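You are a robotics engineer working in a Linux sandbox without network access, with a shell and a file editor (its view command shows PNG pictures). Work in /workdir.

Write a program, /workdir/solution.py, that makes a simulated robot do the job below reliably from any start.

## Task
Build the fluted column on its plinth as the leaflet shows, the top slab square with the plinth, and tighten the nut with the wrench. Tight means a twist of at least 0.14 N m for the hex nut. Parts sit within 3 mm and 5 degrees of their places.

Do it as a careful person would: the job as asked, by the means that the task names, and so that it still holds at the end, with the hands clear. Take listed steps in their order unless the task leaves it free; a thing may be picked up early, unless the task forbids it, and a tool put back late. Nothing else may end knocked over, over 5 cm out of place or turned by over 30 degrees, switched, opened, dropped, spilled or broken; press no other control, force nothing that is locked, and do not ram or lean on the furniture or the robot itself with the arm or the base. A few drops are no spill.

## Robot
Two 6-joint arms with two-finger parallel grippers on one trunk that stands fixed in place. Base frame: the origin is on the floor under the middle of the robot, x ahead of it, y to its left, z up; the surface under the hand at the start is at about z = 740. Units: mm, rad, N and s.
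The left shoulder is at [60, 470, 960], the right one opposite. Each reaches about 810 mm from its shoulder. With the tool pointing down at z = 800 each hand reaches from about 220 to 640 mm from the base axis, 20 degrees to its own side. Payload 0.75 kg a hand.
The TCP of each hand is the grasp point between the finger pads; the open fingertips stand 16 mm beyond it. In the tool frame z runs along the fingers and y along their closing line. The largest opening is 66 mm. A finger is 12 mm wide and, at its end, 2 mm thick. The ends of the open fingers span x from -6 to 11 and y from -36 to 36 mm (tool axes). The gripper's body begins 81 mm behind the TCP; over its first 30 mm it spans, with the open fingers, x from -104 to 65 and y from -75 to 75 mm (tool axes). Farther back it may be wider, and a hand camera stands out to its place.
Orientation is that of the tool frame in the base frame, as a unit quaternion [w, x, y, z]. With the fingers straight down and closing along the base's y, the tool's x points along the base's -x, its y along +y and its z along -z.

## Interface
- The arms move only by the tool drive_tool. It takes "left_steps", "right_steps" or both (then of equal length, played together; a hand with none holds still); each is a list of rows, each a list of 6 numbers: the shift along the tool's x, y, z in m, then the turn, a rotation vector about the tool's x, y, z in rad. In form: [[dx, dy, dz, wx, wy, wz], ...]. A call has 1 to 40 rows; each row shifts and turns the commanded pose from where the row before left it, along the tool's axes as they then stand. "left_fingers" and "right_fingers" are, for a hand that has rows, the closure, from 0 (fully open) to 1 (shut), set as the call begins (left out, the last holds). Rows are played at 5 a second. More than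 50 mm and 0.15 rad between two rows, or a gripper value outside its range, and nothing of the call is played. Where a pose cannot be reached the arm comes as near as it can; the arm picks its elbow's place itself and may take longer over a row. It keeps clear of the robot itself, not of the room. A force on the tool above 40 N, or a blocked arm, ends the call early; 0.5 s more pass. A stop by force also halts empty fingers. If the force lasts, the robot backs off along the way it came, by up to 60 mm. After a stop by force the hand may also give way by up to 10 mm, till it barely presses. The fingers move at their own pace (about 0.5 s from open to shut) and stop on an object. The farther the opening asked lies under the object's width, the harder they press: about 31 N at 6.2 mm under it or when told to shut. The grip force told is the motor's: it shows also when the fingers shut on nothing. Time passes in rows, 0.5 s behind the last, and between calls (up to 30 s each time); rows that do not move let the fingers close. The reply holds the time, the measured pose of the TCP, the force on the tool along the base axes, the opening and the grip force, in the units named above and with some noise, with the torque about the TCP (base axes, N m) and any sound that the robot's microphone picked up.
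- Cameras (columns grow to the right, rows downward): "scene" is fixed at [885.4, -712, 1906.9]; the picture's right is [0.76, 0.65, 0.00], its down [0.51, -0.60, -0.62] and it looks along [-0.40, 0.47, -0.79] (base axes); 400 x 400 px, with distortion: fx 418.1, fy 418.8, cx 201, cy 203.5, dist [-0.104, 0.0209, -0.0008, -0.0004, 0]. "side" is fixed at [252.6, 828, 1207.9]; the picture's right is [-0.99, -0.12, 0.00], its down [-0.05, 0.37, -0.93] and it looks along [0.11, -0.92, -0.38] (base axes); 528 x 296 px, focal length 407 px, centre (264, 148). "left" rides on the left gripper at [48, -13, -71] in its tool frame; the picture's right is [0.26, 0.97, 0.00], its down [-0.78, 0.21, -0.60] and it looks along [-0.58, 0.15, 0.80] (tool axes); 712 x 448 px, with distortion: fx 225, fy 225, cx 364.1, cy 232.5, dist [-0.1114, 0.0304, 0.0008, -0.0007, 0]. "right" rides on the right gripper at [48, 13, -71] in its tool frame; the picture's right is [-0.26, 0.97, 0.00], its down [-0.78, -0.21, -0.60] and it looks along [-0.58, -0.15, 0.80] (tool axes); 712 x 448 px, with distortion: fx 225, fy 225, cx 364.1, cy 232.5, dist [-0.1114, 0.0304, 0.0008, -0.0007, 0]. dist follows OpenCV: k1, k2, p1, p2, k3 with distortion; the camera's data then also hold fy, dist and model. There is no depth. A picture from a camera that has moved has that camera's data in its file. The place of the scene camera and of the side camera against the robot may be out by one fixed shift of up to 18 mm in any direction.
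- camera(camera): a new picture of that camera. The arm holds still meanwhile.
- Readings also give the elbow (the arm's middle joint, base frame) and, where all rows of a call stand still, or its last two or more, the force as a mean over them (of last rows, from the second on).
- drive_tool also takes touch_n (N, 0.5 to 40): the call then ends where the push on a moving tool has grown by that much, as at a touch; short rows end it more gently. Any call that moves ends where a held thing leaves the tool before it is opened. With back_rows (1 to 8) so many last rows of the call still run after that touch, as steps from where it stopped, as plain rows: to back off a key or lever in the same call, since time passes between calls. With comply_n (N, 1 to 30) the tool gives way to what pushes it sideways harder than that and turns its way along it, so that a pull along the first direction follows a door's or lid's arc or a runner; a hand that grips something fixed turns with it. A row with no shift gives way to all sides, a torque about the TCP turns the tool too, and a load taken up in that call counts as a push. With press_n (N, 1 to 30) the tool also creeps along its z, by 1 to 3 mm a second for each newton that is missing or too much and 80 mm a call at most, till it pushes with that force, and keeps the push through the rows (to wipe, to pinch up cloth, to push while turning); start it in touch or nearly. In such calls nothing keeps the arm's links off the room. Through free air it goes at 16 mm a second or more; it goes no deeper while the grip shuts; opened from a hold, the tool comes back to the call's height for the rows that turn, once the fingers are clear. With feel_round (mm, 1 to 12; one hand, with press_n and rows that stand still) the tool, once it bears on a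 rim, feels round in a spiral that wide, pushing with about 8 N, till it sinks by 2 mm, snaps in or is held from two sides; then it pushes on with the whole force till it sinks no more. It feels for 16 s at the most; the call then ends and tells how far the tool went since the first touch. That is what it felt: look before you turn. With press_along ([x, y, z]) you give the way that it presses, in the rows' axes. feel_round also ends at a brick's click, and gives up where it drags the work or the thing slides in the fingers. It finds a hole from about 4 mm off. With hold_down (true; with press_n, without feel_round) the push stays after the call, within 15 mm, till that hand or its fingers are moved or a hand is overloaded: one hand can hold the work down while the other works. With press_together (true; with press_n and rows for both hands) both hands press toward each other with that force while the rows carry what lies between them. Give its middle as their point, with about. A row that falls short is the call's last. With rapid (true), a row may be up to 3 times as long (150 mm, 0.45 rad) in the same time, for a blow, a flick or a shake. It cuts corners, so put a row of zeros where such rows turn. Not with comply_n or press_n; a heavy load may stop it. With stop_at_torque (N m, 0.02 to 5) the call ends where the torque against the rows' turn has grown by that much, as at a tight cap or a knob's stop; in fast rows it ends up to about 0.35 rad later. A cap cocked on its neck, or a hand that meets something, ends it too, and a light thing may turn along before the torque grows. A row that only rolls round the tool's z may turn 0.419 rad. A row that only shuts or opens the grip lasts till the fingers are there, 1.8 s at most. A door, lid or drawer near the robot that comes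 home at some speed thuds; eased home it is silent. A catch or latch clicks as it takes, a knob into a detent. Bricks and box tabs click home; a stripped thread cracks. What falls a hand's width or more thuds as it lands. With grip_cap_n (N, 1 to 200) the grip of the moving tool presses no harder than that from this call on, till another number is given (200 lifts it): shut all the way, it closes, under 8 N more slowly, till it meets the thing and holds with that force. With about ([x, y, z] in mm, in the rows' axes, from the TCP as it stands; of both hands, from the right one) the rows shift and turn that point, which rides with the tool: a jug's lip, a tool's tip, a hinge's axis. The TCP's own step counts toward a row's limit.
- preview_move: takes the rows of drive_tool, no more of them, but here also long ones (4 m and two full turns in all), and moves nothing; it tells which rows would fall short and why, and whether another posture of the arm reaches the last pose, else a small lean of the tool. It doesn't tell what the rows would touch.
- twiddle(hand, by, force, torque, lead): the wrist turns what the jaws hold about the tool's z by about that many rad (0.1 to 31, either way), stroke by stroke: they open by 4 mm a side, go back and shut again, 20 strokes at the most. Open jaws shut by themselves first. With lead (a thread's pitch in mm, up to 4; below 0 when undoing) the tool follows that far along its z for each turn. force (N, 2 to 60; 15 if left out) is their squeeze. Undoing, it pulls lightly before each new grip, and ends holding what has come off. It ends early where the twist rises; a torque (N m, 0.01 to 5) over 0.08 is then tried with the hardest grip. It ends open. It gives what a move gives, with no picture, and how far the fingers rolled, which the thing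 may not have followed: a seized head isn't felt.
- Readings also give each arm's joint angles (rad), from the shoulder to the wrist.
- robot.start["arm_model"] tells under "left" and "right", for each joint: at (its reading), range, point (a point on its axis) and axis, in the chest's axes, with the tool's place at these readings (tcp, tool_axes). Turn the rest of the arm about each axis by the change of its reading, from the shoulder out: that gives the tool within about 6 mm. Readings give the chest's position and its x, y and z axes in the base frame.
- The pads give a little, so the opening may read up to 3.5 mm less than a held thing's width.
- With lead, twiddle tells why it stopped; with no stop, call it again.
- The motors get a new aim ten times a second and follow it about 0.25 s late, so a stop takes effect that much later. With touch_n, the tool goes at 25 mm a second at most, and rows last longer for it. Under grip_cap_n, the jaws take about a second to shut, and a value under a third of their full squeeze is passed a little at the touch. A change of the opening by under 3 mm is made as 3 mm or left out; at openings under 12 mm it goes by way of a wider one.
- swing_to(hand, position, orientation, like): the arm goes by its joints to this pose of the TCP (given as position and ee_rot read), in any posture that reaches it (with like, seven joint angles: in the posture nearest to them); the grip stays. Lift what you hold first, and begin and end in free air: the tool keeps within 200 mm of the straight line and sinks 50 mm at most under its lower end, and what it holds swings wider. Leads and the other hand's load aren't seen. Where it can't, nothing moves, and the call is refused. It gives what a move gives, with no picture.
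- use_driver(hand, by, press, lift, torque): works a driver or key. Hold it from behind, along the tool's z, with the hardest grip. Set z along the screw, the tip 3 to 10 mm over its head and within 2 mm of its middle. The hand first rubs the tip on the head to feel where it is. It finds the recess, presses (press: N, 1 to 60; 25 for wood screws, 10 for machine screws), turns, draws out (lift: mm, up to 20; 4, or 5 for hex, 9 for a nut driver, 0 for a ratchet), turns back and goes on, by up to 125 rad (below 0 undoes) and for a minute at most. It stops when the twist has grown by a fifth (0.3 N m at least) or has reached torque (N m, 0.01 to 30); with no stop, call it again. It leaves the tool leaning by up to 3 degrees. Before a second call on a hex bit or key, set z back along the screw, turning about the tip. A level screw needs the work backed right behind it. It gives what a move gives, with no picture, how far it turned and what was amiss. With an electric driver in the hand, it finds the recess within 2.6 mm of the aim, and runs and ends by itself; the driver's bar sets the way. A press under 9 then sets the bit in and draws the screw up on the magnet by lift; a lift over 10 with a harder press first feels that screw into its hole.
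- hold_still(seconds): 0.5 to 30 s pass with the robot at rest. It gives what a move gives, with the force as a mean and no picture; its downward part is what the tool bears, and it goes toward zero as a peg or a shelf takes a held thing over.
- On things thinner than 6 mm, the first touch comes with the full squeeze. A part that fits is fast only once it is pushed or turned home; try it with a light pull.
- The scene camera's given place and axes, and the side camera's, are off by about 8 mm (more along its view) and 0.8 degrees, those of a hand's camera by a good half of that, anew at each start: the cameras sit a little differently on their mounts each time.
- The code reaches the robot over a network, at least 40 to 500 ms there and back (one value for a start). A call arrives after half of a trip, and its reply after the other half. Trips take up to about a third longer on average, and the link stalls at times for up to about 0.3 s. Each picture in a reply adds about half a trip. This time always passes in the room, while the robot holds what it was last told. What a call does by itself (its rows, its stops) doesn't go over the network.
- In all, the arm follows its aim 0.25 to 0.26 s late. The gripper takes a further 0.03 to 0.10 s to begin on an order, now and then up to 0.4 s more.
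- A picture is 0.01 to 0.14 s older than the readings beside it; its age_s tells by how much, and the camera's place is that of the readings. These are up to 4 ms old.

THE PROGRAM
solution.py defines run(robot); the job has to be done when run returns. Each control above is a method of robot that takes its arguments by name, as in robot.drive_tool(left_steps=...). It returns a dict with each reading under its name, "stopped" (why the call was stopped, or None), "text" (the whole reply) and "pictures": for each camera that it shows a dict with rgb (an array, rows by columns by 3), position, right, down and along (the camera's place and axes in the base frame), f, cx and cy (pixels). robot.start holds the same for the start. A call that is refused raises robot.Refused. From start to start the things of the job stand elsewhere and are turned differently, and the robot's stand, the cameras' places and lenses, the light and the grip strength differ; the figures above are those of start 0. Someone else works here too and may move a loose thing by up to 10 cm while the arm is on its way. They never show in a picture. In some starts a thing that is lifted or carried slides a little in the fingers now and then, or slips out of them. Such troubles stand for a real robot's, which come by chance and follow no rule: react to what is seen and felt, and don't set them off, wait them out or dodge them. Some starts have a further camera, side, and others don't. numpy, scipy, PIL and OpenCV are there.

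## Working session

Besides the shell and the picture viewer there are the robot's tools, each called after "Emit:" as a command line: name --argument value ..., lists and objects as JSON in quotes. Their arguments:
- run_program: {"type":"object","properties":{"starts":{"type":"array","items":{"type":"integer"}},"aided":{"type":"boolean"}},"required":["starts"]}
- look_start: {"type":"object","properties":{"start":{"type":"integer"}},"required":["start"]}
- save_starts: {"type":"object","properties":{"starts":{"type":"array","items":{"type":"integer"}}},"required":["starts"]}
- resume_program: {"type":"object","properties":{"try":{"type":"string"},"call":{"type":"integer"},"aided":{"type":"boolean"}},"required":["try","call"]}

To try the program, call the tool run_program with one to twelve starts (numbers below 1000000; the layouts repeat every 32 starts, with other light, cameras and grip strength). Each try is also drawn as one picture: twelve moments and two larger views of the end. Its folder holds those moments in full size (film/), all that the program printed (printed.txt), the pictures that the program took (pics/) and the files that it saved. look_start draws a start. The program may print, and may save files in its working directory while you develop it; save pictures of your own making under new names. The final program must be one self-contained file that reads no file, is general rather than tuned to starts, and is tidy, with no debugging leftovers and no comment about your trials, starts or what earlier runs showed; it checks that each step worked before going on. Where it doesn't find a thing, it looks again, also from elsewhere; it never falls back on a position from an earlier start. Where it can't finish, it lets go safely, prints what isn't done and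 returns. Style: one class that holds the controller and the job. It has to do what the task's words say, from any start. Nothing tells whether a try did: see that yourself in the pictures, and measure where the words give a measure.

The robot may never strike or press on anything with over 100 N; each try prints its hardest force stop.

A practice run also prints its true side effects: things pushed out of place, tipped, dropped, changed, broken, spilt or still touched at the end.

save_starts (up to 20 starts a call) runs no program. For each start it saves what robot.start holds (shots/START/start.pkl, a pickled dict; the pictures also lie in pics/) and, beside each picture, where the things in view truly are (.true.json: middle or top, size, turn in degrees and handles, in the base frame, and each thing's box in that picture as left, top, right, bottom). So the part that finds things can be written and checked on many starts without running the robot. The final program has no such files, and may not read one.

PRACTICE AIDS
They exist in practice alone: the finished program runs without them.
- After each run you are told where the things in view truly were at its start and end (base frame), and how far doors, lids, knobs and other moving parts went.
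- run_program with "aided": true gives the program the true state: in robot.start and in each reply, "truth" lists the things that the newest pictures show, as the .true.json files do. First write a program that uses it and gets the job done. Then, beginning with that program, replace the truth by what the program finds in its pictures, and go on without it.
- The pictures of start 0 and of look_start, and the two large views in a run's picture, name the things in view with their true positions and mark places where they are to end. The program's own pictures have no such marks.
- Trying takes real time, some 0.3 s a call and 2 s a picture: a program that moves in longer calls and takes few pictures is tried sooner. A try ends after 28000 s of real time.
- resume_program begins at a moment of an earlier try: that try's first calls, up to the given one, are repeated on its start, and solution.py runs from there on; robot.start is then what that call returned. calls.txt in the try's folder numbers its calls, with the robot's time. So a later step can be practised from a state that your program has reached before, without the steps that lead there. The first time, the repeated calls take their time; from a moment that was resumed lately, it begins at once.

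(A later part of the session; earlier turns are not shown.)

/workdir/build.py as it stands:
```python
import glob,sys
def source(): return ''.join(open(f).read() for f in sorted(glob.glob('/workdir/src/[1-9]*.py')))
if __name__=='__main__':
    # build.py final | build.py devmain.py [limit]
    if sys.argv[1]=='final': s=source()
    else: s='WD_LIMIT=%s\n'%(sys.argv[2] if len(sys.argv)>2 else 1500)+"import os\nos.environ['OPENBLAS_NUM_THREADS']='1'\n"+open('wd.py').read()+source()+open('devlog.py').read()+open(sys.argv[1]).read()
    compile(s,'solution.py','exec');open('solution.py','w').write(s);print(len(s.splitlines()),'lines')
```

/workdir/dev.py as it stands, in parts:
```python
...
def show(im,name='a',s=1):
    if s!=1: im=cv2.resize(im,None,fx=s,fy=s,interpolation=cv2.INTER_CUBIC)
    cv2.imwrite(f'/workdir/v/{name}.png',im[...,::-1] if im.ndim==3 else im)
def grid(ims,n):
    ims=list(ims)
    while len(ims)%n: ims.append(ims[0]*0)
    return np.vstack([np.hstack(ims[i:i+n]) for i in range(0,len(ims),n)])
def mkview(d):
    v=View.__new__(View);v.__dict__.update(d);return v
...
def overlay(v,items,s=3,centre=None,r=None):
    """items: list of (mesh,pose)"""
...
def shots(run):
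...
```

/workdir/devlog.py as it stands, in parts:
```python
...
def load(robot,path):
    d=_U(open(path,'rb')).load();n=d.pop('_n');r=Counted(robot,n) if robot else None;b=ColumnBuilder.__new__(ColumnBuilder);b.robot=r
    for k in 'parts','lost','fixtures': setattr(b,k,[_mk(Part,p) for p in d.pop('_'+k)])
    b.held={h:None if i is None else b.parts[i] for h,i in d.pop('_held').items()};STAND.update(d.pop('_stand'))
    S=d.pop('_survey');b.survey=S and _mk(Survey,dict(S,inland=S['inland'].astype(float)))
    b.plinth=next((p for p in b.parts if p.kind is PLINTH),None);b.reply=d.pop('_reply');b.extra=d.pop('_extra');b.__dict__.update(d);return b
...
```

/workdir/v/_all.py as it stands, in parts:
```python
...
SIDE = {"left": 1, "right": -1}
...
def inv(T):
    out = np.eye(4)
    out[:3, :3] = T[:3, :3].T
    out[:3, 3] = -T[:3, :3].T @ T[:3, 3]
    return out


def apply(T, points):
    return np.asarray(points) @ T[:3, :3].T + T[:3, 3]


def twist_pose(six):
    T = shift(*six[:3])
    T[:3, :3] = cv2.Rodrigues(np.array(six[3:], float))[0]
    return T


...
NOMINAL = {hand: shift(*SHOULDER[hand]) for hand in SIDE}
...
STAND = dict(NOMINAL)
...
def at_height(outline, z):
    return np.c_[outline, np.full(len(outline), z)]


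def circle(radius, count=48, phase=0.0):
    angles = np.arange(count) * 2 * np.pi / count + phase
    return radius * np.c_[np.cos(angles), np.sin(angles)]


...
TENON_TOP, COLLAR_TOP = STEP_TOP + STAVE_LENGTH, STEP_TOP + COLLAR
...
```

```bash
cd /workdir; cat lg.sh; for s in 132 137 143 144 150; do echo "== $s"; grep -n "next: \['fit the neck" -A14 runs/016_start$s/log.txt | cut -c1-210 | head -34; done
```

```text
#!/bin/bash
# lg.sh run from to [pattern-to-drop]
sed -E 's/ +/ /g; s/\[ /[/g; s/\. / /g; s/\.\]/]/g; s/^ //' runs/$1/log.txt | awk -v a=$2 -v b=$3 '{n=($1=="----")?$2:(($1 ~ /^[0-9]+$/)?$1:n)} n>=a && n<=b' | grep -vE "${4:-XXXX}" | cut -c1-${W:-170}
== 132
98:----  432   818s cpu 51  next: ['fit the neck ring']
99- 436   829s check   neck ring score 0.63 n197 moved [ 0.8  1.  -1.7 -1.   0.5  0.2]
100- 438   832s check   neck ring score 0.61 n407 moved [-0.2 -0.  -0.2  0.1  0.3 -0.4]
101- 441   838s take    neck ring right w10.0 lean -30 cost 4.1 width 8.1 at [ 343. -349.  742.]
102- 445   847s gauge   score 0.50 n194 doubt [0.3 0.2 0.3] moved [-0.5 -0.1 -2.   4.6  1.8 -0.9] local [-1.4 -0.5 -0.5]
103- 446   850s guide   z192.6 calls 1 off [ 0.7 -0.3  0.7 -0.2  0.1 -0. ] F[11.  9.  1.]
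104- 448   861s guide   z183.7 calls 2 off [-0.5 -0.   1.1 -0.   0.1 -0.1] F[10.  8. -1.]
105- 449   861s gauge   score 0.64 n184 doubt [0.2 0.1 0.3] moved [-1.8 -0.1  6.6 -4.5  9.5 -1.7] local [-2.1 -0.5  0. ]
106- 450   867s guide   z205.7 calls 1 off [-1.7  1.  -3.3  0.4  0.1 -0.1] F[-8. -4. -1.]
107- 451   867s gauge   score 0.64 n186 doubt [0.2 0.1 0.2] moved [-0.1  0.4  0.2 -0.1  1.  -0.1] local [-1.4 -0.6 -0.3]
108- 452   870s guide   z192.6 calls 1 off [ 0.2 -0.4 -0.5  0.1 -0.  -0.2] F[2. 2. 2.]
109- 454   880s guide   z183.7 calls 2 off [-0.3  0.1  1.2  0.2  0.  -0.2] F[ 1.  0. -3.]
110- 455   880s gauge   score 0.72 n176 doubt [0.2 0.1 0.4] moved [-0.1 -0.4 -0.3 -3.   0.  -0.5] local [-1.5  0.1 -1. ]
111- 456   885s guide   z205.7 calls 1 off [-0.7  0.3 -1.   0.3  0.  -0.1] F[-10.  -5.  -1.]
112- 457   885s gauge   score 0.65 n194 doubt [0.2 0.1 0.3] moved [ 0.2  0.1  0.7 -2.2  0.6  0.4] local [-1.2 -0.1 -0. ]
--
118:----  469   910s cpu 53  next: ['fit the neck ring']
119- 473   916s check   neck ring score 0.59 n183 moved [-1.3  0.6  0.4 -0.4  4.3  1.4]
120- 475   919s check   neck ring score 0.51 n403 moved [-0.1 -0.5  0.  -0.7  0.6 -0.8]
121- 481   930s take    neck ring right w10.0 lean -30 cost 6.7 width 7.5 at [555. -66. 913.]
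122- 491   948s gauge   score 0.50 n588 doubt [0.1 0.1 0.1] moved [ 0.3 -5.4  3.  -2.7  2.3  2.5] local [-1.4 -0.1 -0.3]
123- 495   955s guide   z192.6 calls 4 off [-0.5 -0.4 -1.2 -0.2  0.   0.3] F[ 6.  5. -2.]
124- 497   966s guide   z183.7 calls 2 off [-1.2  0.7 -0.1 -0.1 -0.   0.2] F[-10.  -7.  -2.]
125- 498   966s gauge   score 0.55 n127 doubt [0.1 0.2 0.3] moved [-0.3  2.2 -5.  -0.4 -2.1 -0.1] local [-1.1  0.7 -1.1]
126- 501   971s let_go  off [ 0.4  0.5 -0.2  0.6 -0.5 -0.3] TRUE [  0.  -1. 158.] r1.0 az-90 yaw -173.0 tilt 0
127-----  501   971s cpu 55  next: ['fit the flared ring']
128- 507   984s check   flared ring score 0.51 n313 moved [-1.8 -1.1 -1.   0.  -0.   0.9]
129- 509   987s check   flared ring score 0.46 n664 moved [ 0.   0.1 -0.2  0.   0.   1.2]
130- 513   994s take    flared ring right w15.7 lean -40 cost 3.6 width 14.2 at [ 624. -236.  738.]
131- 520  1009s gauge   score 0.47 n542 doubt [0.1 0.1 0.1] moved [-0.6 -2.9  0.8  0.9  0.1  3.7] local [-1.6 -0.2 -1. ]
132- 523  1015s guide   z192.6 calls 3 off [-0.6 -0.5 -0.3  0.1 -0.3  0. ] F[ 9.  6. -1.]
== 137
91:----  350   595s cpu 48  next: ['fit the neck ring']
92- 356   605s check   neck ring score 0.56 n215 moved [-0.2  0.4 -0.2  0.   0.   0.1]
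93- 358   607s check   neck ring score 0.50 n467 moved [-0.2  0.1  0.1  0.   0.  -0.5]
94- 361   613s take    neck ring right w10.0 lean -40 cost 3.9 width 9.9 at [ 331. -333.  739.]
95-   !! call 363 drive_tool stopped in row 1 (right hand): the held thing left the tool; the commanded pose is now the measured one []
96-Looking again, because the right arm was stopped: stopped in row 1 (right hand): the held thing left the tool; the commanded pose is now the measured one.
97:----  363   614s cpu 49  next: ['fit the neck ring'] (in doubt)
98- 368   623s free_hand right
99- 369   624s free_hand left
100-     still_there stave score 0.55 n289 likeness 0.94
101-     still_there stave score 0.55 n337 likeness 0.94
102-     still_there stave score 0.57 n301 likeness 0.94
103-     still_there stave score 0.44 n337 likeness 0.95
104-     still_there stave score 0.45 n372 likeness 0.92
105-     still_there stave score 0.45 n379 likeness 0.95
106-     still_there stave score 0.47 n351 likeness 0.95
107-     still_there stave score 0.53 n277 likeness 0.94
108- 433   728s take_stock 20 views fitted 10 missing [] | neck r[337, -341, 743] top sl[479, -356, 745] flared[457, -132, 746] spanne[281, 91, 759] strap[491, -104, 757] nut[326, 22, 746]
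109- 437   740s check   neck ring score 0.62 n195 moved [-0.2 -0.2 -0.2 -0.   0.   1. ]
110- 439   742s check   neck ring score 0.58 n407 moved [-0.   0.1  0.1  0.   0.  -0. ]
111- 443   748s take    neck ring right w10.0 lean -30 cost 4.9 width 7.6 at [ 337. -341.  738.]
--
118:----  454   774s cpu 58  next: ['fit the neck ring']
119- 454   774s set_aside [] False
120-Looking again, because there is no way to carry the neck ring.
121:----  454   774s cpu 63  next: ['fit the neck ring'] (in doubt)
122- 457   787s free_hand right
123- 458   788s free_hand left
124-     still_there stave score 0.48 n311 likeness 0.81
125-     still_there stave score 0.43 n308 likeness 0.82
126-     still_there stave score 0.53 n288 likeness 0.87
127-     still_there stave score 0.44 n368 likeness 0.83
128-     still_there stave score 0.42 n296 likeness 0.90
129-     still_there stave score 0.51 n341 likeness 0.89
== 143
86:----  304   472s cpu 37  next: ['fit the neck ring']
87- 310   482s check   neck ring score 0.63 n192 moved [-0.6  1.2 -0.   0.   0.  -0.2]
88- 312   484s check   neck ring score 0.61 n399 moved [ 0.   0.1  0.1  0.   0.  -0.5]
89- 315   489s take    neck ring right w10.0 lean -30 cost 3.4 width 8.9 at [ 384. -387.  738.]
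90- 319   496s gauge   score 0.56 n223 doubt [0.2 0.2 0.3] moved [-1.4  1.   1.6  0.6  5.5  0.6] local [-0.   0.5  0.8]
91- 322   500s guide   z192.6 calls 3 off [-0.4 -0.6  0.9 -0.2  0.1  0.1] F[-6. -9. -2.]
92- 326   513s guide   z183.7 calls 4 off [-0.3  0.1  2.6  0.5  0.9 -0.6] F[-1. -0.  2.]
93- 327   513s gauge   score 0.66 n139 doubt [0.2 0.3 0.5] moved [ 1.7  1.6 -6.1 -6.1 -3.7 -3. ] local [0.5 0.8 0.1]
94- 330   517s let_go  off [  1.7  -2.4  20.6  27.7 -17.7 103.2] TRUE [ -2.  -5. 178.] r5.4 az-112 yaw 13.0 tilt 29
95-Could not fit the neck ring this time.
96:----  330   517s cpu 38  next: ['fit the neck ring']
97- 334   522s check   neck ring score 0.72 n116 moved [ 0.1 -1.8  0.1 -0.2 -0.5 -0.1]
98- 336   525s check   neck ring score 0.67 n243 moved [-0.1  0.1  0.3  0.1 -0.1  0. ]
99- 339   530s take    neck ring right w10.0 lean -40 cost 5.3 width 8.9 at [464. -21. 913.]
100- 343   537s gauge   score 0.68 n130 doubt [0.3 0.3 0.3] moved [-1.  -0.3  5.8 -0.   8.4 -1.9] local [-0.8  1.1  0.6]
101- 344   540s guide   z192.6 calls 1 off [ 0.1  0.7 -0.3  0.   0.1 -0. ] F[-10.  -6.  -1.]
102- 348   552s guide   z183.7 calls 4 off [-0.2 -1.6  3.2 -0.1  0.5 -0. ] F[0. 2. 7.]
103- 349   552s gauge   score 0.60 n119 doubt [0.3 0.4 0.4] moved [-0.5 -1.6 -2.4  3.4  0.5 -1.1] local [-1.   1.4 -0.1]
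104- 352   556s let_go  off [  0.2   3.3  23.1 -23.8 -18.5 -88.6] TRUE [ -1.  -5. 181.] r5.1 az-101 yaw 120.0 tilt 26
105-Could not fit the neck ring this time.
106:----  352   556s cpu 39  next: ['fit the neck ring']
107- 356   562s check   neck ring score 0.76 n157 moved [ 0.9  0.2 -1.4 -0.2  0.4 -0.1]
108- 358   564s check   neck ring score 0.76 n319 moved [-0.1 -0.1 -0.4  0.3  1.1 -0.2]
109- 361   570s take    neck ring right w10.0 lean 40 cost 5.1 width 8.9 at [463. -19. 914.]
110- 366   581s gauge   score 0.61 n280 doubt [0.2 0.2 0.2] moved [ 0.5  3.3  2.7 -3.8  4.2 -4.4] local [-0.6  0.1  1. ]
111- 371   588s guide   z192.6 calls 5 off [ 0.7 -0.4 -1.5  0.2 -0.  -0.6] F[-7. -4. -2.]
112- 375   600s guide   z183.7 calls 4 off [ 0.7  1.   4.3 -0.   0.6 -0.2] F[ 8.  6. -1.]
113- 376   600s gauge   score 0.78 n235 doubt [0.1 0.1 0.2] moved [-0.1  0.   0.2 -0.   0.4 -0.1] local [-0.5  0.  -0.6]
114- 377   604s guide   z205.7 calls 1 off [-0.2  0.4 -0.7  0.1  0.3 -0.1] F[-11.  -7.  -2.]
115- 378   604s gauge   score 0.66 n312 doubt [0.1 0.2 0.1] moved [-0.5 -0.2  5.  -1.   7.1 -0.9] local [-0.8  0.   0.5]
116- 380   608s guide   z192.6 calls 2 off [ 0.7 -0.1  0.1 -0.   0.1  0.1] F[-12.  -8.  -2.]
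117- 383   619s guide   z183.7 calls 3 off [-0.6  0.5 -0.2 -0.4  0.2  0. ] F[3. 1. 3.]
118- 384   619s gauge   score 0.84 n242 doubt [0.1 0.1 0.1] moved [-0.2  0.  -0.2  0.  -0.5 -0.1] local [-0.6 -0.  -0.1]
119- 387   623s let_go  off [ 0.6 -0.3 -1.1  0.  -0.   0.1] TRUE [  0.   0. 158.] r0.0 az0 yaw -154.0 tilt 0
== 144
86:----  286   528s cpu 37  next: ['fit the neck ring']
87- 292   539s check   neck ring score 0.57 n209 moved [-0.1  1.7 -0.8  0.  -0.   0.5]
88- 294   541s check   neck ring score 0.55 n430 moved [-0.2  0.2 -0.3  0.   0.   0.2]
89- 297   547s take    neck ring right w10.0 lean -40 cost 3.8 width 8.1 at [ 341. -309.  741.]
90- 301   555s gauge   score 0.57 n250 doubt [0.2 0.2 0.2] moved [-0.7 -1.8  2.8  0.7  5.  -0. ] local [ 0.1 -0.4  0.6]
91- 302   558s guide   z192.6 calls 1 off [-0.4 -0.7 -0.3 -0.1  0.1  0. ] F[ -6. -10.  -2.]
92- 306   571s guide   z183.7 calls 4 off [ 0.6 -1.   2.  -0.   0.4 -0.2] F[-7. -7.  0.]
93- 307   571s gauge   score 0.61 n170 doubt [0.2 0.2 0.3] moved [-0.5  1.6 -4.6 -4.7  0.4  1.1] local [ 1.2  0.9 -1.3]
94- 310   577s let_go  off [  0.7  -2.6  22.4  22.7 -21.1 101.6] TRUE [ -3.  -5. 181.] r5.8 az-121 yaw 86.0 tilt 28
95-Could not fit the neck ring this time.
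96:----  310   577s cpu 38  next: ['fit the neck ring']
97- 316   591s check   neck ring score 0.79 n139 moved [-1.2 -0.7  1.2 -1.7  0.3 -1.5]
98- 318   593s check   neck ring score 0.77 n289 moved [-0.2  0.1  0.1 -0.3 -0.  -0.1]
99- 321   600s take    neck ring left w10.0 lean 40 cost 5.1 width 8.7 at [464.  37. 918.]
100- 325   604s gauge   score 0.63 n209 doubt [0.1 0.2 0.4] moved [-0.5  2.4  3.3 -2.3  8.6 -5. ] local [ 0.1 -1.6  1.8]
101- 328   610s guide   z192.6 calls 3 off [-1.3  0.5 -0.   0.2  0.1 -0.1] F[-6. 10. -2.]
102- 331   622s guide   z183.7 calls 3 off [-1.1  0.9  0.4 -0.   0.2 -0.1] F[ 0. -2.  3.]
103- 332   622s gauge   score 0.62 n229 doubt [0.1 0.2 0.3] moved [-0.5  0.5  4.4  0.   4.6  2.2] local [ 0.5 -1.6  0.9]
104- 333   627s guide   z205.7 calls 1 off [-0.2  0.3  0.1  0.1  0.  -0.1] F[-6. 12. -2.]
105- 334   627s gauge   score 0.63 n231 doubt [0.2 0.3 0.3] moved [-0.1 -3.  -1.3  4.1  1.7  3.2] local [ 0.3 -1.7  1.5]
106- 339   635s guide   z192.6 calls 5 off [-0.4  0.5 -0.6 -0.1 -0.3  0.4] F[-6. 11. -2.]
107- 343   648s guide   z183.7 calls 4 off [-0.2  0.3  1.5 -0.1  0.6  0.1] F[-2.  3.  2.]
108- 344   648s gauge   score 0.66 n186 doubt [0.1 0.2 0.2] moved [-0.1  0.5  1.   0.1  1.1 -0.4] local [-0.4 -0.6 -0.5]
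109- 345   653s guide   z205.7 calls 1 off [-0.4  0.4 -0.1  0.1 -0.  -0.2] F[-6. 11. -1.]
110- 346   653s gauge   score 0.65 n232 doubt [0.1 0.2 0.2] moved [-0.2 -0.4 -0.3  0.  -0.1  0.2] local [ 0.4 -1.5  1.3]
--
119:----  366   699s cpu 40  next: ['fit the neck ring'] (in doubt)
120- 374   730s free_hand left
121- 375   731s free_hand right
122-     still_there stave score 0.49 n251 likeness 0.85
123-     still_there stave score 0.45 n374 likeness 0.88
124-     still_there stave score 0.38 n386 likeness 0.86
125-     still_there stave score 0.50 n324 likeness 0.87
126-     still_there stave score 0.52 n348 likeness 0.82
== 150
108:----  363   588s cpu 39  next: ['fit the neck ring']
109- 369   598s check   neck ring score 0.61 n154 moved [-0.6 -0.1  0.8 -0.   0.  -0.4]
110- 371   600s check   neck ring score 0.59 n317 moved [ 0.1  0.   0.2 -0.   0.  -0.4]
111- 374   606s take    neck ring right w10.0 lean -40 cost 4.1 width 7.5 at [ 436. -304.  738.]
112- 378   613s gauge   score 0.57 n158 doubt [0.4 0.2 0.4] moved [-1.5  2.9  0.6 -0.6  2.2 -2.7] local [ 0.4 -1.8  2.1]
113- 379   615s guide   z192.6 calls 1 off [-0.9  0.3  0.4 -0.1  0.2 -0.2] F[1. 1. 2.]
114- 383   628s guide   z183.7 calls 4 off [ 0.5 -0.9  4.  -0.4  0.  -0.2] F[-3. -6.  1.]
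115- 384   628s gauge   score 0.65 n125 doubt [0.4 0.3 0.5] moved [ 0.9 -1.8 -6.6  5.3 -5.8  3.7] local [-1.2 -0.1 -0.4]
116- 385   632s guide   z205.7 calls 1 off [ 0.2  0.9 -0.2  0.3 -0.3  0.1] F[ 0. -0. -5.]
117- 386   632s gauge   score 0.61 n163 doubt [0.3 0.2 0.2] moved [-0.4  0.8  1.1 -0.1  1.7 -0.9] local [ 0.6 -2.2  2.4]
118- 389   636s guide   z192.6 calls 3 off [-0.4 -0.8  0.3 -0.1  0.1 -0.2] F[10. 11. -0.]
119- 391   647s guide   z183.7 calls 2 off [ 0.5  0.8  0.6  0.2 -0.5 -0. ] F[ -7. -11.  -1.]
120- 392   647s gauge   score 0.69 n143 doubt [0.3 0.2 0.2] moved [-0.1 -1.  -0.8  0.1 -0.4  1. ] local [-0.1 -1.9  2.2]
121- 395   652s let_go  off [   2.8    1.6   20.   -32.9  -17.7 -130.5] TRUE [ -8.   0. 181.] r8.0 az180 yaw 59.0 tilt 33
122-Could not fit the neck ring this time.
123:----  395   652s cpu 41  next: ['fit the neck ring']
124- 401   662s check   neck ring score 0.56 n158 moved [-1.1 -2.   1.6 -2.7 -0.2 -1.9]
125- 403   664s check   neck ring score 0.52 n360 moved [ 0.4  0.5  1.4 -0.6 -0.9 -0.5]
126- 407   672s take    neck ring left w10.0 lean -30 cost 5.7 width 8.2 at [508.  41. 913.]
127- 411   676s gauge   score 0.55 n272 doubt [0.2 0.1 0.2] moved [-1.  -1.9  2.  -1.2  2.7  0.1] local [-0.1  1.1  1.4]
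128- 417   683s guide   z192.6 calls 6 off [-1.6 -1.1 -0.3  0.1 -0.  -0.5] F[-7.  8. -2.]
129- 421   696s guide   z183.7 calls 4 off [-1.4 -0.1 -0.4  0.4 -0.   0. ] F[-2.  1.  1.]
130- 422   696s gauge   score 0.60 n159 doubt [0.2 0.2 0.6] moved [ 2.6 -0.9 -4.   5.2 -2.   1.9] local [ 0.9  1.  -0.3]
131- 425   700s let_go  off [   0.4    0.3   24.   -23.9   -9.3 -133.3] TRUE [  0.   2. 182.] r2.0 az90 yaw 76.0 tilt 19
132-Could not fit the neck ring this time.
133:----  425   700s cpu 42  next: ['fit the neck ring']
134- 429   708s check   neck ring score 0.63 n117 moved [-1.6  1.1  0.8  0.2  1.4  0.3]
135- 431   710s check   neck ring score 0.62 n244 moved [-0.1  0.1  0.2  0.2  0.1 -0.1]
136- 435   717s take    neck ring left w10.0 lean -50 cost 10.0 width 7.5 at [514.  44. 915.]
137- 439   724s gauge   score 0.66 n174 doubt [0.3 0.2 0.1] moved [-1.  -0.9  0.8  0.3  1.6  1. ] local [0.6 1.7 1.6]
138- 440   727s guide   z192.6 calls 1 off [-1.   0.1 -0.5 -0.3  0.4 -0. ] F[-10.   5.  -1.]
139- 444   739s guide   z183.7 calls 4 off [-0.1 -0.7  1.7 -0.   0.6  0.4] F[ 5. -2. -3.]
140- 445   739s gauge   score 0.53 n154 doubt [0.3 0.2 0.2] moved [-0.3 -0.1  0.2 -0.   0.   0. ] local [-0.1  1.2  1.3]
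141- 448   744s let_go  off [-0.9  1.2 -1.  -0.6 -0.4  0. ] TRUE [  0.   0. 158.] r0.0 az0 yaw -12.0 tilt 0
```

```bash
cd /workdir && cat t70.py t74.py; sed -n 1,80p dev.py
```

```text
from dev import *
run=sys.argv[1];ns=list(map(int,sys.argv[2:]));S=shots(run)
ims=[]
for n in ns:
    v=min(S,key=lambda v:abs(v.n-n));ims.append(ov(v,1.4))
show(grid(ims,2))
from dev import *
exec(open('devlog.py').read())
import re
def at(run,n,V=None,cache={}):
    if run not in cache: cache.clear();cache[run]=(shots(run),pickle.load(open(f'runs/{run}/shots.pkl','rb')))
    V,S=cache[run];i=[s['n'] for s in S].index(n)
    ck=max(int(f.split('_')[-1][:-4]) for f in glob.glob(f'runs/{run}/ck_*.pkl') if int(f.split('_')[-1][:-4])<n)
    if ck==0: ck=min(c for c in (int(f.split('_')[-1][:-4]) for f in glob.glob(f'runs/{run}/ck_*.pkl')) if c)
    b=load(None,f'runs/{run}/ck_{ck}.pkl');b.parts=[];b.held={h:None for h in SIDE}
    for nme,P,ih,h,ft in S[i]['parts']:
        p=Part(KINDS[nme],P);p.in_hand=ih;p.fitted=ft;b.parts.append(p)
        if h: b.held[h[0]]=p
    b.plinth=b.parts[0];import copy;return b,copy.copy(V[i])
if __name__=='__main__':
  for s in sys.argv[1:]:
    run='015_start'+s;step=None
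    for l in open(f'runs/{run}/log.txt'):
        if l.startswith('----'): step=l.split("['")[-1].split("'")[0]
        if ' let_go ' in l and 'stave' not in step:
            n=int(l.split()[0]);b,v=at(run,n);P=[p for p in b.loose() if b.off_axis(p.pose)<10]
            if not P: continue
            p=P[0];v.move(inv(b.sight(v)))
            f=best_fit(p.kind.mesh,[p.pose],[v],[1.2,1.2,1.5,.02,.02,.04],b.blockers([p]))
            print(s,n,p.kind.name,'score %.2f n%d'%(f.score,f.count),six(inv(p.pose)@f.pose).round(1),l.split('TRUE')[-1].strip())
import os
os.environ['OPENBLAS_NUM_THREADS']='1'
import glob,pickle,sys,time,json
import build;open('/workdir/v/_all.py','w').write(build.source());exec(compile(build.source(),'/workdir/v/_all.py','exec'))
np.set_printoptions(precision=2,suppress=True,linewidth=170)
def show(im,name='a',s=1):
    if s!=1: im=cv2.resize(im,None,fx=s,fy=s,interpolation=cv2.INTER_CUBIC)
    cv2.imwrite(f'/workdir/v/{name}.png',im[...,::-1] if im.ndim==3 else im)
def grid(ims,n):
    ims=list(ims)
    while len(ims)%n: ims.append(ims[0]*0)
    return np.vstack([np.hstack(ims[i:i+n]) for i in range(0,len(ims),n)])
def mkview(d):
    v=View.__new__(View);v.__dict__.update(d);return v
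def views6():
    D,E=pickle.load(open("/workdir/views6.pkl","rb"));[d.pop("tones",0) for d in D];return [mkview(dict(d,eye=d['pose'][:3,3],tools={d['hand']:d['tool'],OTHER[d['hand']]:shift(0,0,3000)},widths={h:66 for h in SIDE})) for d in D],E

def overlay(v,items,s=3,centre=None,r=None):
    """items: list of (mesh,pose)"""
    im=cv2.resize(v.rgb,None,fx=s,fy=s,interpolation=cv2.INTER_CUBIC)
    for m,T in items:
        e=visible_edges(v,m,T,2.5)
        for u in v.project(apply(T,e.points)): cv2.circle(im,tuple(((u+.5)*s-.5).round().astype(int)),1,(0,0,255),-1)
    if centre is None: return im
    u=np.clip(v.project(np.array(centre,float)),r,[712-r,448-r]).astype(int)
    return im[(u[1]-r)*s:(u[1]+r)*s,(u[0]-r)*s:(u[0]+r)*s]
def fit_shape(make,P,views,fixed=(),reaches=(6,4,3,2,2),blockers=()):
    """make(**P)->(mesh,pose); fits the dict P"""
    P=dict(P);keys=[k for k in P if k not in fixed];P0=dict(P)
    for reach in reaches:
        m,T=make(**P);var=[make(**dict(P,**{k:P[k]+0.05})) for k in keys];A=[];pl=[];we=[]
        for v in views:
            e=visible_edges(v,m,T,3,blockers)
            if not len(e.points): continue
            pt=lambda m,T:v.project(apply(T,m.points[m.edges[e.edge,0]]*(1-e.share[:,None])+m.points[m.edges[e.edge,1]]*e.share[:,None]))
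            A.append(np.array([((pt(*x)-e.pixels)*e.across).sum(1)/0.05 for x in var]).T);a,b=edge_candidates(v,e,reach);pl.append(a);we.append(b)
        A=np.vstack(A);pl=np.vstack(pl);we=np.vstack(we);st=np.zeros(len(keys));d0=np.array([P[k]-P0[k] for k in keys])
        for w in np.geomspace(reach*.55,0.7,7):
            mi,c,sc=nearest_edges(pl,we,A@st,w);Wt=A.T*c/(2*w*w+1);N=Wt@A+np.eye(len(keys))/4;st+=np.linalg.solve(N,Wt@mi-(d0+st)/4)
        for k,x in zip(keys,st): P[k]+=x
    sd=np.sqrt(np.diag(np.linalg.inv(N)))
    print('score %.2f'%sc.mean(),' '.join('%s=%.2f(%.1f)'%(k,P[k],s) for k,s in zip(keys,sd)));return P
def survey(run):
    D,truth,E=pickle.load(open(glob.glob(f'/workdir/runs/*_start{run}/survey.pkl')[0] if isinstance(run,int) else f'/workdir/runs/{run}/survey.pkl','rb'));V=[mkview(d) for d in D]
    if len(E['left'])<18: E=pickle.load(open('/workdir/v/ray_%d.pkl'%run,'rb'))
    for h in SIDE: STAND[h]=NOMINAL[h]@twist_pose(E[h][12:])
    for v in V: v.adopt(E)
    return V,truth,E
SURV=[0,4,51,63,38,39,45,52,65,72,73,75,79,81,83,86,92,93,71,84]
def shots(run):
    S=pickle.load(open(f'/workdir/runs/{run}/shots.pkl','rb'));out=[]
    F=sorted([f for f in glob.glob(f'/workdir/runs/{run}/pics/*.png') if not os.path.basename(f).startswith('000') and ('left' in f or 'right' in f)],key=lambda f:int(os.path.basename(f).split('_')[0]))
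    for s,f in zip(S,F[len(F)-len(S):]):
        f=[f]
        for h in SIDE: STAND[h]=NOMINAL[h]@twist_pose(s['errors'][h][12:])
        v=mkview(dict(s['view'],rgb=np.ascontiguousarray(cv2.imread(f[0])[...,::-1])));v.adopt(s['errors']);v.n=s['n'];v.truth=s['truth'];v.errors=s['errors']
        K={k.name:k for k in (STAVE,BASE_RING,NECK_RING,FLARED_RING,SLAB,STRAP,NUT,SPANNER,PLINTH)}
        v.items=[(K[n],v.tools[h[0]]@ih if h else P,h,ih) for n,P,ih,h,ft in s['parts']];out.append(v)
    return out
def ov(v,s=1.5,**k): 
    im=overlay(v,[(kd.mesh,P) for kd,P,h,ih in v.items],s,**k);cv2.putText(im,'%d %s'%(v.n,v.hand),(5,20),0,.7,(255,255,0),2);return im
def plot(x,y,c,xr,yr,title,gx=.25,gy=.25,W=560,H=330):
    im=np.full((H,W,3),255,np.uint8);X=lambda v:int((v-xr[0])/(xr[1]-xr[0])*W);Y=lambda v:int(H-(v-yr[0])/(yr[1]-yr[0])*H)
    for g in np.arange(-40,41): cv2.line(im,(0,Y(g*gy)),(W,Y(g*gy)),(0,0,0) if g==0 else (220,220,220),1);cv2.line(im,(X(g*gx),0),(X(g*gx),H),(0,0,0) if g==0 else (220,220,220),1)
    for a,b,k in zip(x,y,c): cv2.circle(im,(X(np.clip(a,*xr)),Y(np.clip(b,*yr))),2,k,-1)
    cv2.putText(im,title,(5,20),0,.6,(0,0,0),1);return im

def close(n):
    V,truth,E=survey(n);W=[mkview(d) for d in pickle.load(open(glob.glob(f'/workdir/runs/*_start{n}/close.pkl')[0],'rb'))[0]]
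    for v in W: v.adopt(E)
    return W
```

```bash
cd /workdir && cat > t90.py <<'E'
from dev import *
ims=[]
for a in sys.argv[1:]:
    run,ns=a.split(':');S=shots(run)
    for n in map(int,ns.split(',')):
        v=min(S,key=lambda v:abs(v.n-n));im=overlay(v,[(kd.mesh,P) for kd,P,h,ih in v.items if h],2)
        im=im[150:850,330:1130].copy();cv2.putText(im,'%s %d %s'%(run,v.n,v.hand),(5,20),0,.7,(255,255,0),2);ims.append(im)
show(grid(ims,2))
E
python3 t90.py 016_start143:327,330 016_start144:307,310
```

```text
(no output)
```

View /workdir/v/a.png

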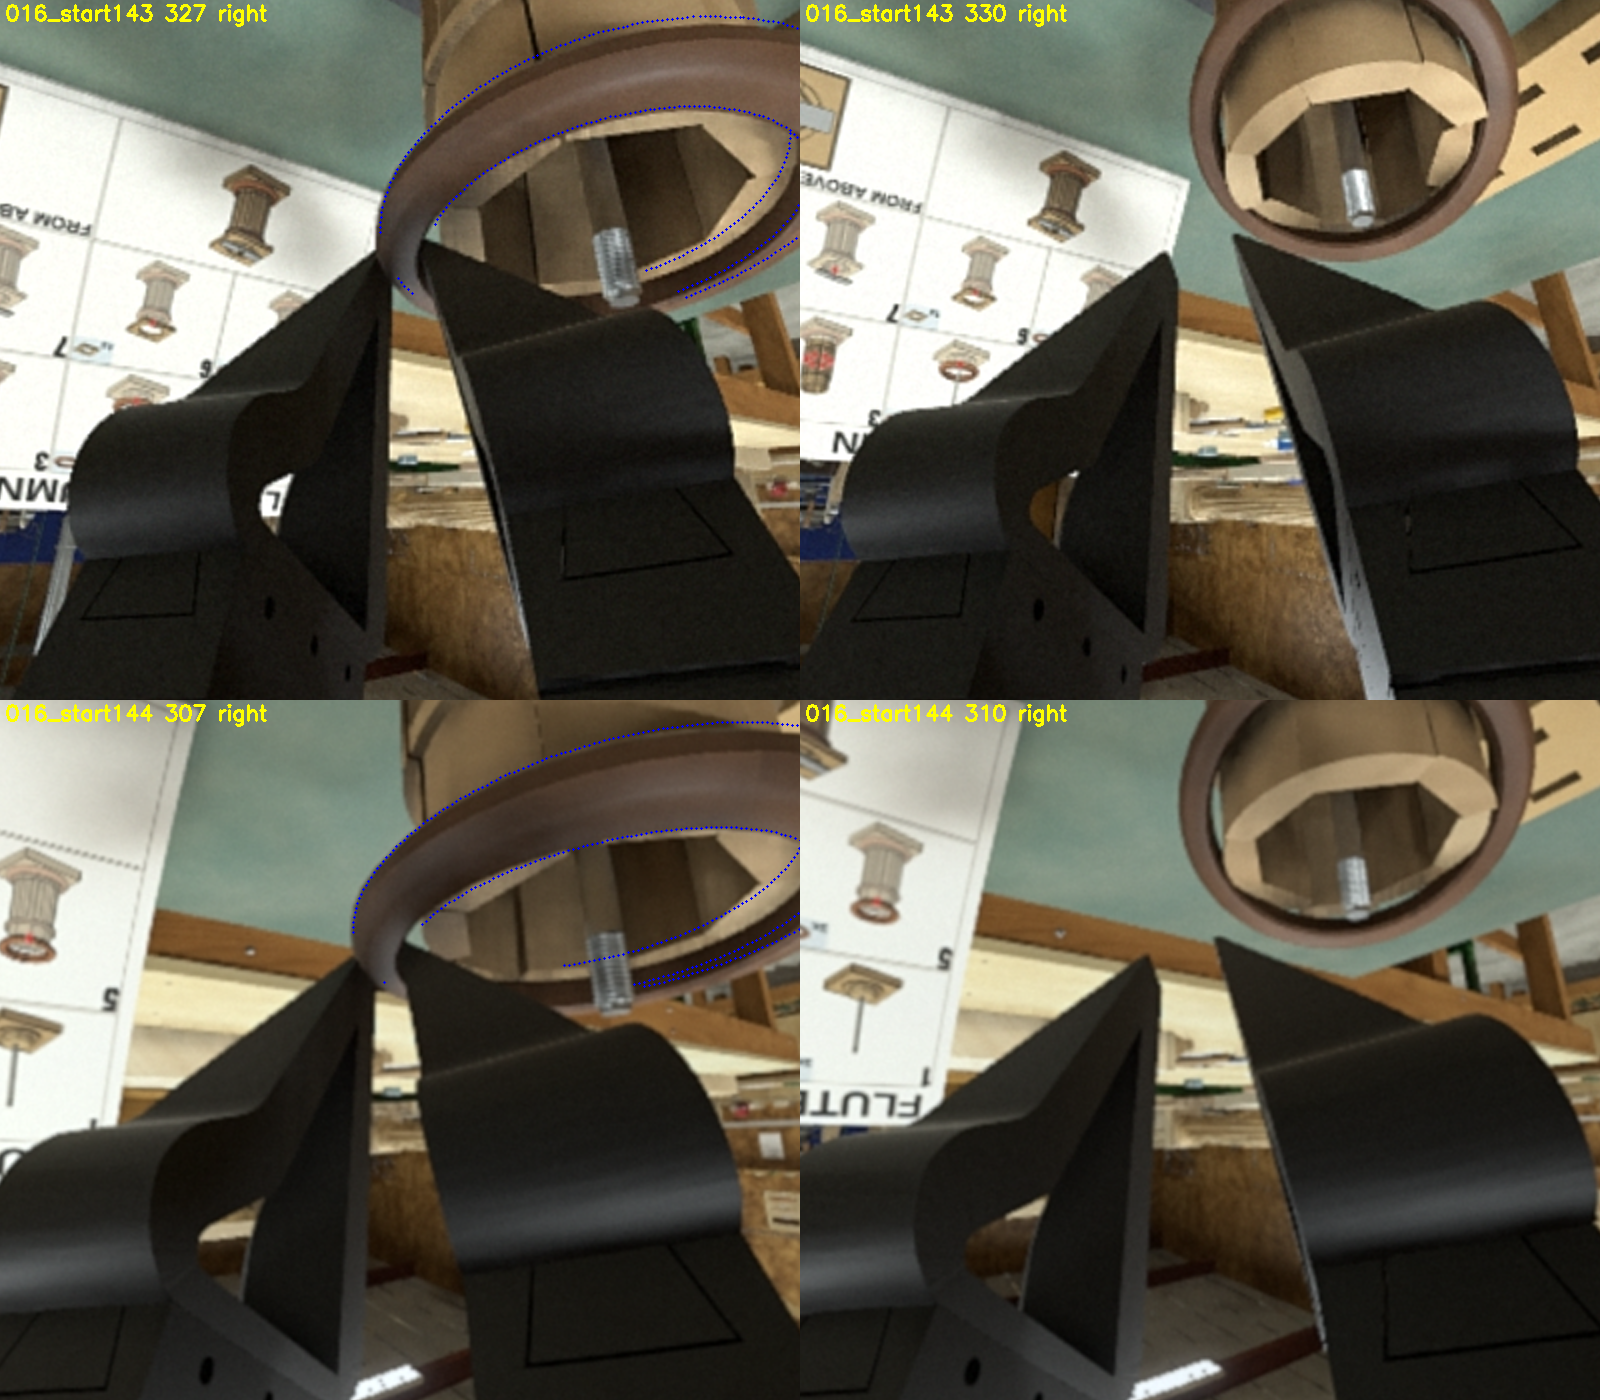

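```bash
cd /workdir && cat > t91.py <<'E'
from dev import *
exec(open('devlog.py').read())
import re
for run in sorted(glob.glob('runs/016_*')):
    S=pickle.load(open(f'{run}/shots.pkl','rb'));N=[s['n'] for s in S];L=open(f'{run}/log.txt').read().split('\n');step=None
    for i,l in enumerate(L):
        if l.startswith('----'): step=l.split("['")[-1].split("'")[0]
        if ' guide ' in l and 'z183' in l and ' gauge ' in L[i+1]:
            n=int(L[i+1].split()[0])
            if n not in N: continue
            k=N.index(n)
            if k+1>=len(S): continue
            s,s2=S[k],S[k+1]
            for h in SIDE: STAND[h]=NOMINAL[h]@twist_pose(s['errors'][h][12:])
            v=mkview(dict(s['view'],rgb=np.zeros((448,712,3),np.uint8)))
            held=[(nm,ih,h[0]) for nm,P,ih,h,ft in s2['parts'] if h]
            mv=np.array(re.search(r'moved \[([^\]]*)\]',L[i+1]).group(1).split(),float)
            nm,ih,h=[(nm,ih,h[0]) for nm,P,ih,h,ft in s['parts'] if h][0]
            ih2=ih@twist_pose(mv/[1,1,1,57.3,57.3,57.3]);P=inv(s2['local'])@v.tools[h]@ih2
            pl=s['parts'][0][1];rim=apply(inv(pl)@P,at_height(circle(39.4,8),0))[:,2]-TENON_TOP
            take=[x for x in L[:i] if ' take ' in x][-1]
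            print(run[-3:],n,nm[:4],re.search(r'lean \S+',take).group(0),'rim',rim.round(1),'zoff',re.search(r'off \[([^\]]*)\]',l).group(1).split()[2],'->',('AGAIN' if 'let_go' not in L[i+2] else 'ok' if re.search(r'tilt [0-3]$',L[i+2]) else 'FAIL'))
E
python3 t91.py
```

```text
132 449 neck lean -30 rim [-3.7 -4.6 -2.4  1.8  5.3  6.2  4.  -0.2] zoff 1.1 -> AGAIN
132 455 neck lean -30 rim [-2.6 -4.7 -6.8 -7.8 -7.  -4.9 -2.8 -1.8] zoff 1.2 -> AGAIN
132 466 neck lean -30 rim [-3.8 -5.4 -7.1 -8.  -7.6 -6.  -4.2 -3.3] zoff 0.9 -> FAIL
132 498 neck lean -30 rim [ -7.1  -8.3 -10.9 -13.3 -14.2 -13.  -10.5  -8. ] zoff -0.1 -> ok
132 532 flar lean -40 rim [-5.7 -5.  -5.3 -6.4 -7.6 -8.3 -8.  -6.9] zoff 0.6 -> ok
132 557 top  lean -40 rim [-3.6 -4.2 -5.7 -7.2 -7.9 -7.3 -5.8 -4.3] zoff -0.1 -> ok
135 315 neck lean -20 rim [ -5.7  -5.8  -7.2  -9.3 -10.7 -10.7  -9.2  -7.2] zoff -1.8 -> ok
135 361 flar lean -20 rim [ -5.8  -6.3  -7.7  -9.2 -10.   -9.5  -8.1  -6.6] zoff -1.9 -> ok
135 382 top  lean -30 rim [-4.4 -5.3 -6.9 -8.4 -8.8 -7.9 -6.3 -4.8] zoff -0.3 -> ok
137 451 neck lean -30 rim [ -8.8  -7.1  -8.5 -12.3 -16.2 -17.9 -16.5 -12.7] zoff 0.1 -> FAIL
137 543 neck lean -20 rim [-3.  -4.9 -5.3 -3.9 -1.7  0.2  0.6 -0.8] zoff -1. -> AGAIN
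137 552 neck lean -20 rim [-2.9 -7.1 -9.9 -9.9 -6.9 -2.7  0.1  0.1] zoff -0.2 -> AGAIN
137 563 neck lean -20 rim [-1.3  1.   0.7 -2.  -5.6 -7.9 -7.7 -4.9] zoff 1.6 -> AGAIN
137 574 neck lean -20 rim [-2.8 -3.5 -5.1 -6.7 -7.2 -6.5 -4.9 -3.4] zoff 1.4 -> ok
137 625 flar lean -40 rim [-2.6 -0.9  0.4  0.6 -0.4 -2.2 -3.5 -3.7] zoff 0. -> AGAIN
137 638 flar lean -40 rim [-2.7 -0.8  0.6  0.4 -1.1 -3.  -4.3 -4.2] zoff -0.1 -> AGAIN
137 654 flar lean -40 rim [-2.6 -0.6  0.7  0.6 -0.8 -2.8 -4.1 -4.1] zoff 0.2 -> ok
137 679 top  lean -40 rim [-3.7 -4.5 -6.  -7.4 -7.8 -7.1 -5.6 -4.2] zoff 0.9 -> ok
138 439 neck lean -40 rim [ -5.   -8.4 -12.  -13.6 -12.4  -9.   -5.4  -3.8] zoff 0.2 -> ok
138 473 flar lean -40 rim [-10.2 -12.4 -14.1 -14.2 -12.7 -10.4  -8.7  -8.6] zoff -0. -> ok
138 499 top  lean -40 rim [-3.9 -4.9 -6.7 -8.4 -8.9 -7.9 -6.  -4.4] zoff -0.1 -> ok
139 871 neck lean -30 rim [-5.5 -6.6 -7.8 -8.5 -8.2 -7.1 -5.9 -5.2] zoff -0.2 -> ok
139 984 flar lean -40 rim [-4.4 -5.4 -6.6 -7.3 -7.1 -6.1 -4.9 -4.2] zoff 1.2 -> ok
139 1008 top  lean -40 rim [-4.5 -4.7 -5.6 -6.6 -7.1 -6.8 -5.9 -5. ] zoff 0.2 -> ok
140 305 neck lean -40 rim [ -7.1 -10.8 -14.4 -15.6 -13.9 -10.2  -6.6  -5.4] zoff 0.2 -> ok
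140 332 flar lean -30 rim [-1.1 -2.  -3.8 -5.4 -5.9 -5.  -3.2 -1.6] zoff 0.6 -> AGAIN
140 338 flar lean -30 rim [-3.4 -4.2 -5.8 -7.3 -7.8 -7.  -5.4 -3.9] zoff 0.3 -> ok
140 368 top  lean -40 rim [-3.  -3.6 -4.3 -4.6 -4.3 -3.7 -3.1 -2.8] zoff 2.7 -> FAIL
140 390 top  lean -40 rim [-3.2 -3.9 -5.4 -6.8 -7.2 -6.4 -4.9 -3.6] zoff 0.7 -> ok
143 327 neck lean -30 rim [ -4.9  -8.7 -12.8 -14.6 -13.2  -9.4  -5.4  -3.5] zoff 2.6 -> FAIL
143 349 neck lean -40 rim [-3.3 -2.1 -2.5 -4.1 -6.2 -7.4 -7.  -5.4] zoff 3.2 -> FAIL
143 376 neck lean 40 rim [ 1.2  0.8 -0.2 -1.1 -1.5 -1.1 -0.2  0.8] zoff 4.3 -> AGAIN
143 384 neck lean 40 rim [-3.8 -4.6 -6.3 -7.9 -8.4 -7.5 -5.8 -4.3] zoff -0.2 -> ok
143 405 flar lean -30 rim [-2.3 -3.1 -5.  -6.9 -7.7 -6.8 -5.  -3.1] zoff 1. -> ok
143 424 top  lean -40 rim [-5.5 -6.  -7.2 -8.5 -9.1 -8.7 -7.4 -6.1] zoff -0.9 -> ok
144 307 neck lean -40 rim [ -5.4  -8.3 -10.4 -10.5  -8.6  -5.8  -3.7  -3.5] zoff 2. -> FAIL
144 332 neck lean 40 rim [-2.  -1.7 -0.8  0.   0.4  0.1 -0.7 -1.6] zoff 0.4 -> AGAIN
144 344 neck lean 40 rim [-0.9 -1.2 -1.9 -2.5 -2.8 -2.5 -1.8 -1.1] zoff 1.5 -> AGAIN
144 355 neck lean 40 rim [-1.3 -5.6 -9.  -9.6 -6.9 -2.6  0.8  1.3] zoff 0.4 -> AGAIN
149 382 neck lean -40 rim [ -4.3  -8.6 -13.  -14.9 -13.2  -8.8  -4.4  -2.5] zoff 1.1 -> ok
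149 403 flar lean -40 rim [-3.2 -3.9 -5.3 -6.7 -7.1 -6.3 -4.9 -3.6] zoff 0.3 -> ok
149 424 top  lean -40 rim [-5.  -5.5 -6.7 -7.9 -8.4 -7.9 -6.7 -5.4] zoff 0.1 -> ok
150 384 neck lean -40 rim [ -0.1   0.1  -3.6  -9.1 -13.1 -13.4  -9.7  -4.2] zoff 4. -> AGAIN
150 392 neck lean -40 rim [-3.5 -4.2 -6.1 -8.1 -9.  -8.3 -6.4 -4.5] zoff 0.6 -> FAIL
150 422 neck lean -30 rim [ -5.5  -3.8  -5.2  -8.8 -12.5 -14.2 -12.9  -9.2] zoff -0.4 -> FAIL
150 445 neck lean -50 rim [-2.4 -2.9 -4.1 -5.3 -5.8 -5.3 -4.1 -2.9] zoff 1.7 -> ok
150 472 flar lean -40 rim [-2.9 -3.5 -5.1 -6.9 -7.7 -7.1 -5.4 -3.7] zoff 0.8 -> ok
150 493 top  lean -50 rim [-4.8 -5.4 -6.8 -8.2 -8.8 -8.3 -6.9 -5.5] zoff 0.2 -> ok
155 385 neck lean -20 rim [-4.4 -4.8 -5.5 -6.  -6.2 -5.8 -5.1 -4.5] zoff -0.1 -> ok
155 409 flar lean -20 rim [ -6.7  -7.2  -8.5  -9.8 -10.4  -9.9  -8.6  -7.3] zoff -1.4 -> ok
155 432 top  lean -30 rim [-3.5 -4.6 -6.2 -7.3 -7.3 -6.1 -4.5 -3.4] zoff 0.2 -> ok
```

```bash
cd /workdir && sed -i 's/im=im\[150:850,330:1130\]/im=im[0:620,560:1424]/' t90.py && python3 t90.py 016_start137:451,454 016_start132:466,469 016_start150:392,395; sed -n 111,118p runs/016_start137/log.txt | cut -c1-200;sed -n 113,117p runs/016_start132/log.txt | cut -c1-200
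```

```text
 443   748s take    neck ring right w10.0 lean -30 cost 4.9 width 7.6 at [ 337. -341.  738.]
 447   755s gauge   score 0.53 n201 doubt [0.3 0.1 0.3] moved [-1.2  0.7 -0.7  0.3  1.9 -1.5] local [ 0.1 -0.9  0.7]
 448   758s guide   z192.6 calls 1 off [ 0.2  0.5  1.  -0.   0.2  0.1] F[10. 13.  0.]
 450   769s guide   z183.7 calls 2 off [-1.3 -0.4  0.1  0.   0.2 -0.3] F[-5. -8. -1.]
 451   769s gauge   score 0.69 n150 doubt [0.3 0.2 0.4] moved [-0.1 -0.1 -5.9  5.6 -2.6 -2.1] local [-0.2 -0.6  1. ]
 454   774s let_go  off [   0.5   -0.3   23.   -18.7  -12.  -103.7] TRUE [ -3.   0. 183.] r3.0 az180 yaw -77.0 tilt 19
Could not fit the neck ring this time.
----  454   774s cpu 58  next: ['fit the neck ring']
 463   894s guide   z192.6 calls 6 off [-0.1  1.6 -4.2  0.4 -0.3 -0. ] F[-0. -0.  0.]
 465   905s guide   z183.7 calls 2 off [ 0.1 -0.1  0.9 -0.   0.2  0. ] F[14. 10.  1.]
 466   905s gauge   score 0.70 n181 doubt [0.2 0.1 0.4] moved [ 0.1 -0.2 -0.6 -2.   0.1  0.3] local [-1.4  0.5 -0.4]
 469   910s let_go  off [  -0.1    2.2   20.9  -25.8  -21.4 -102.9] TRUE [ -4.  -3. 180.] r5.0 az-143 yaw -124.0 tilt 24
Could not fit the neck ring this time.
```

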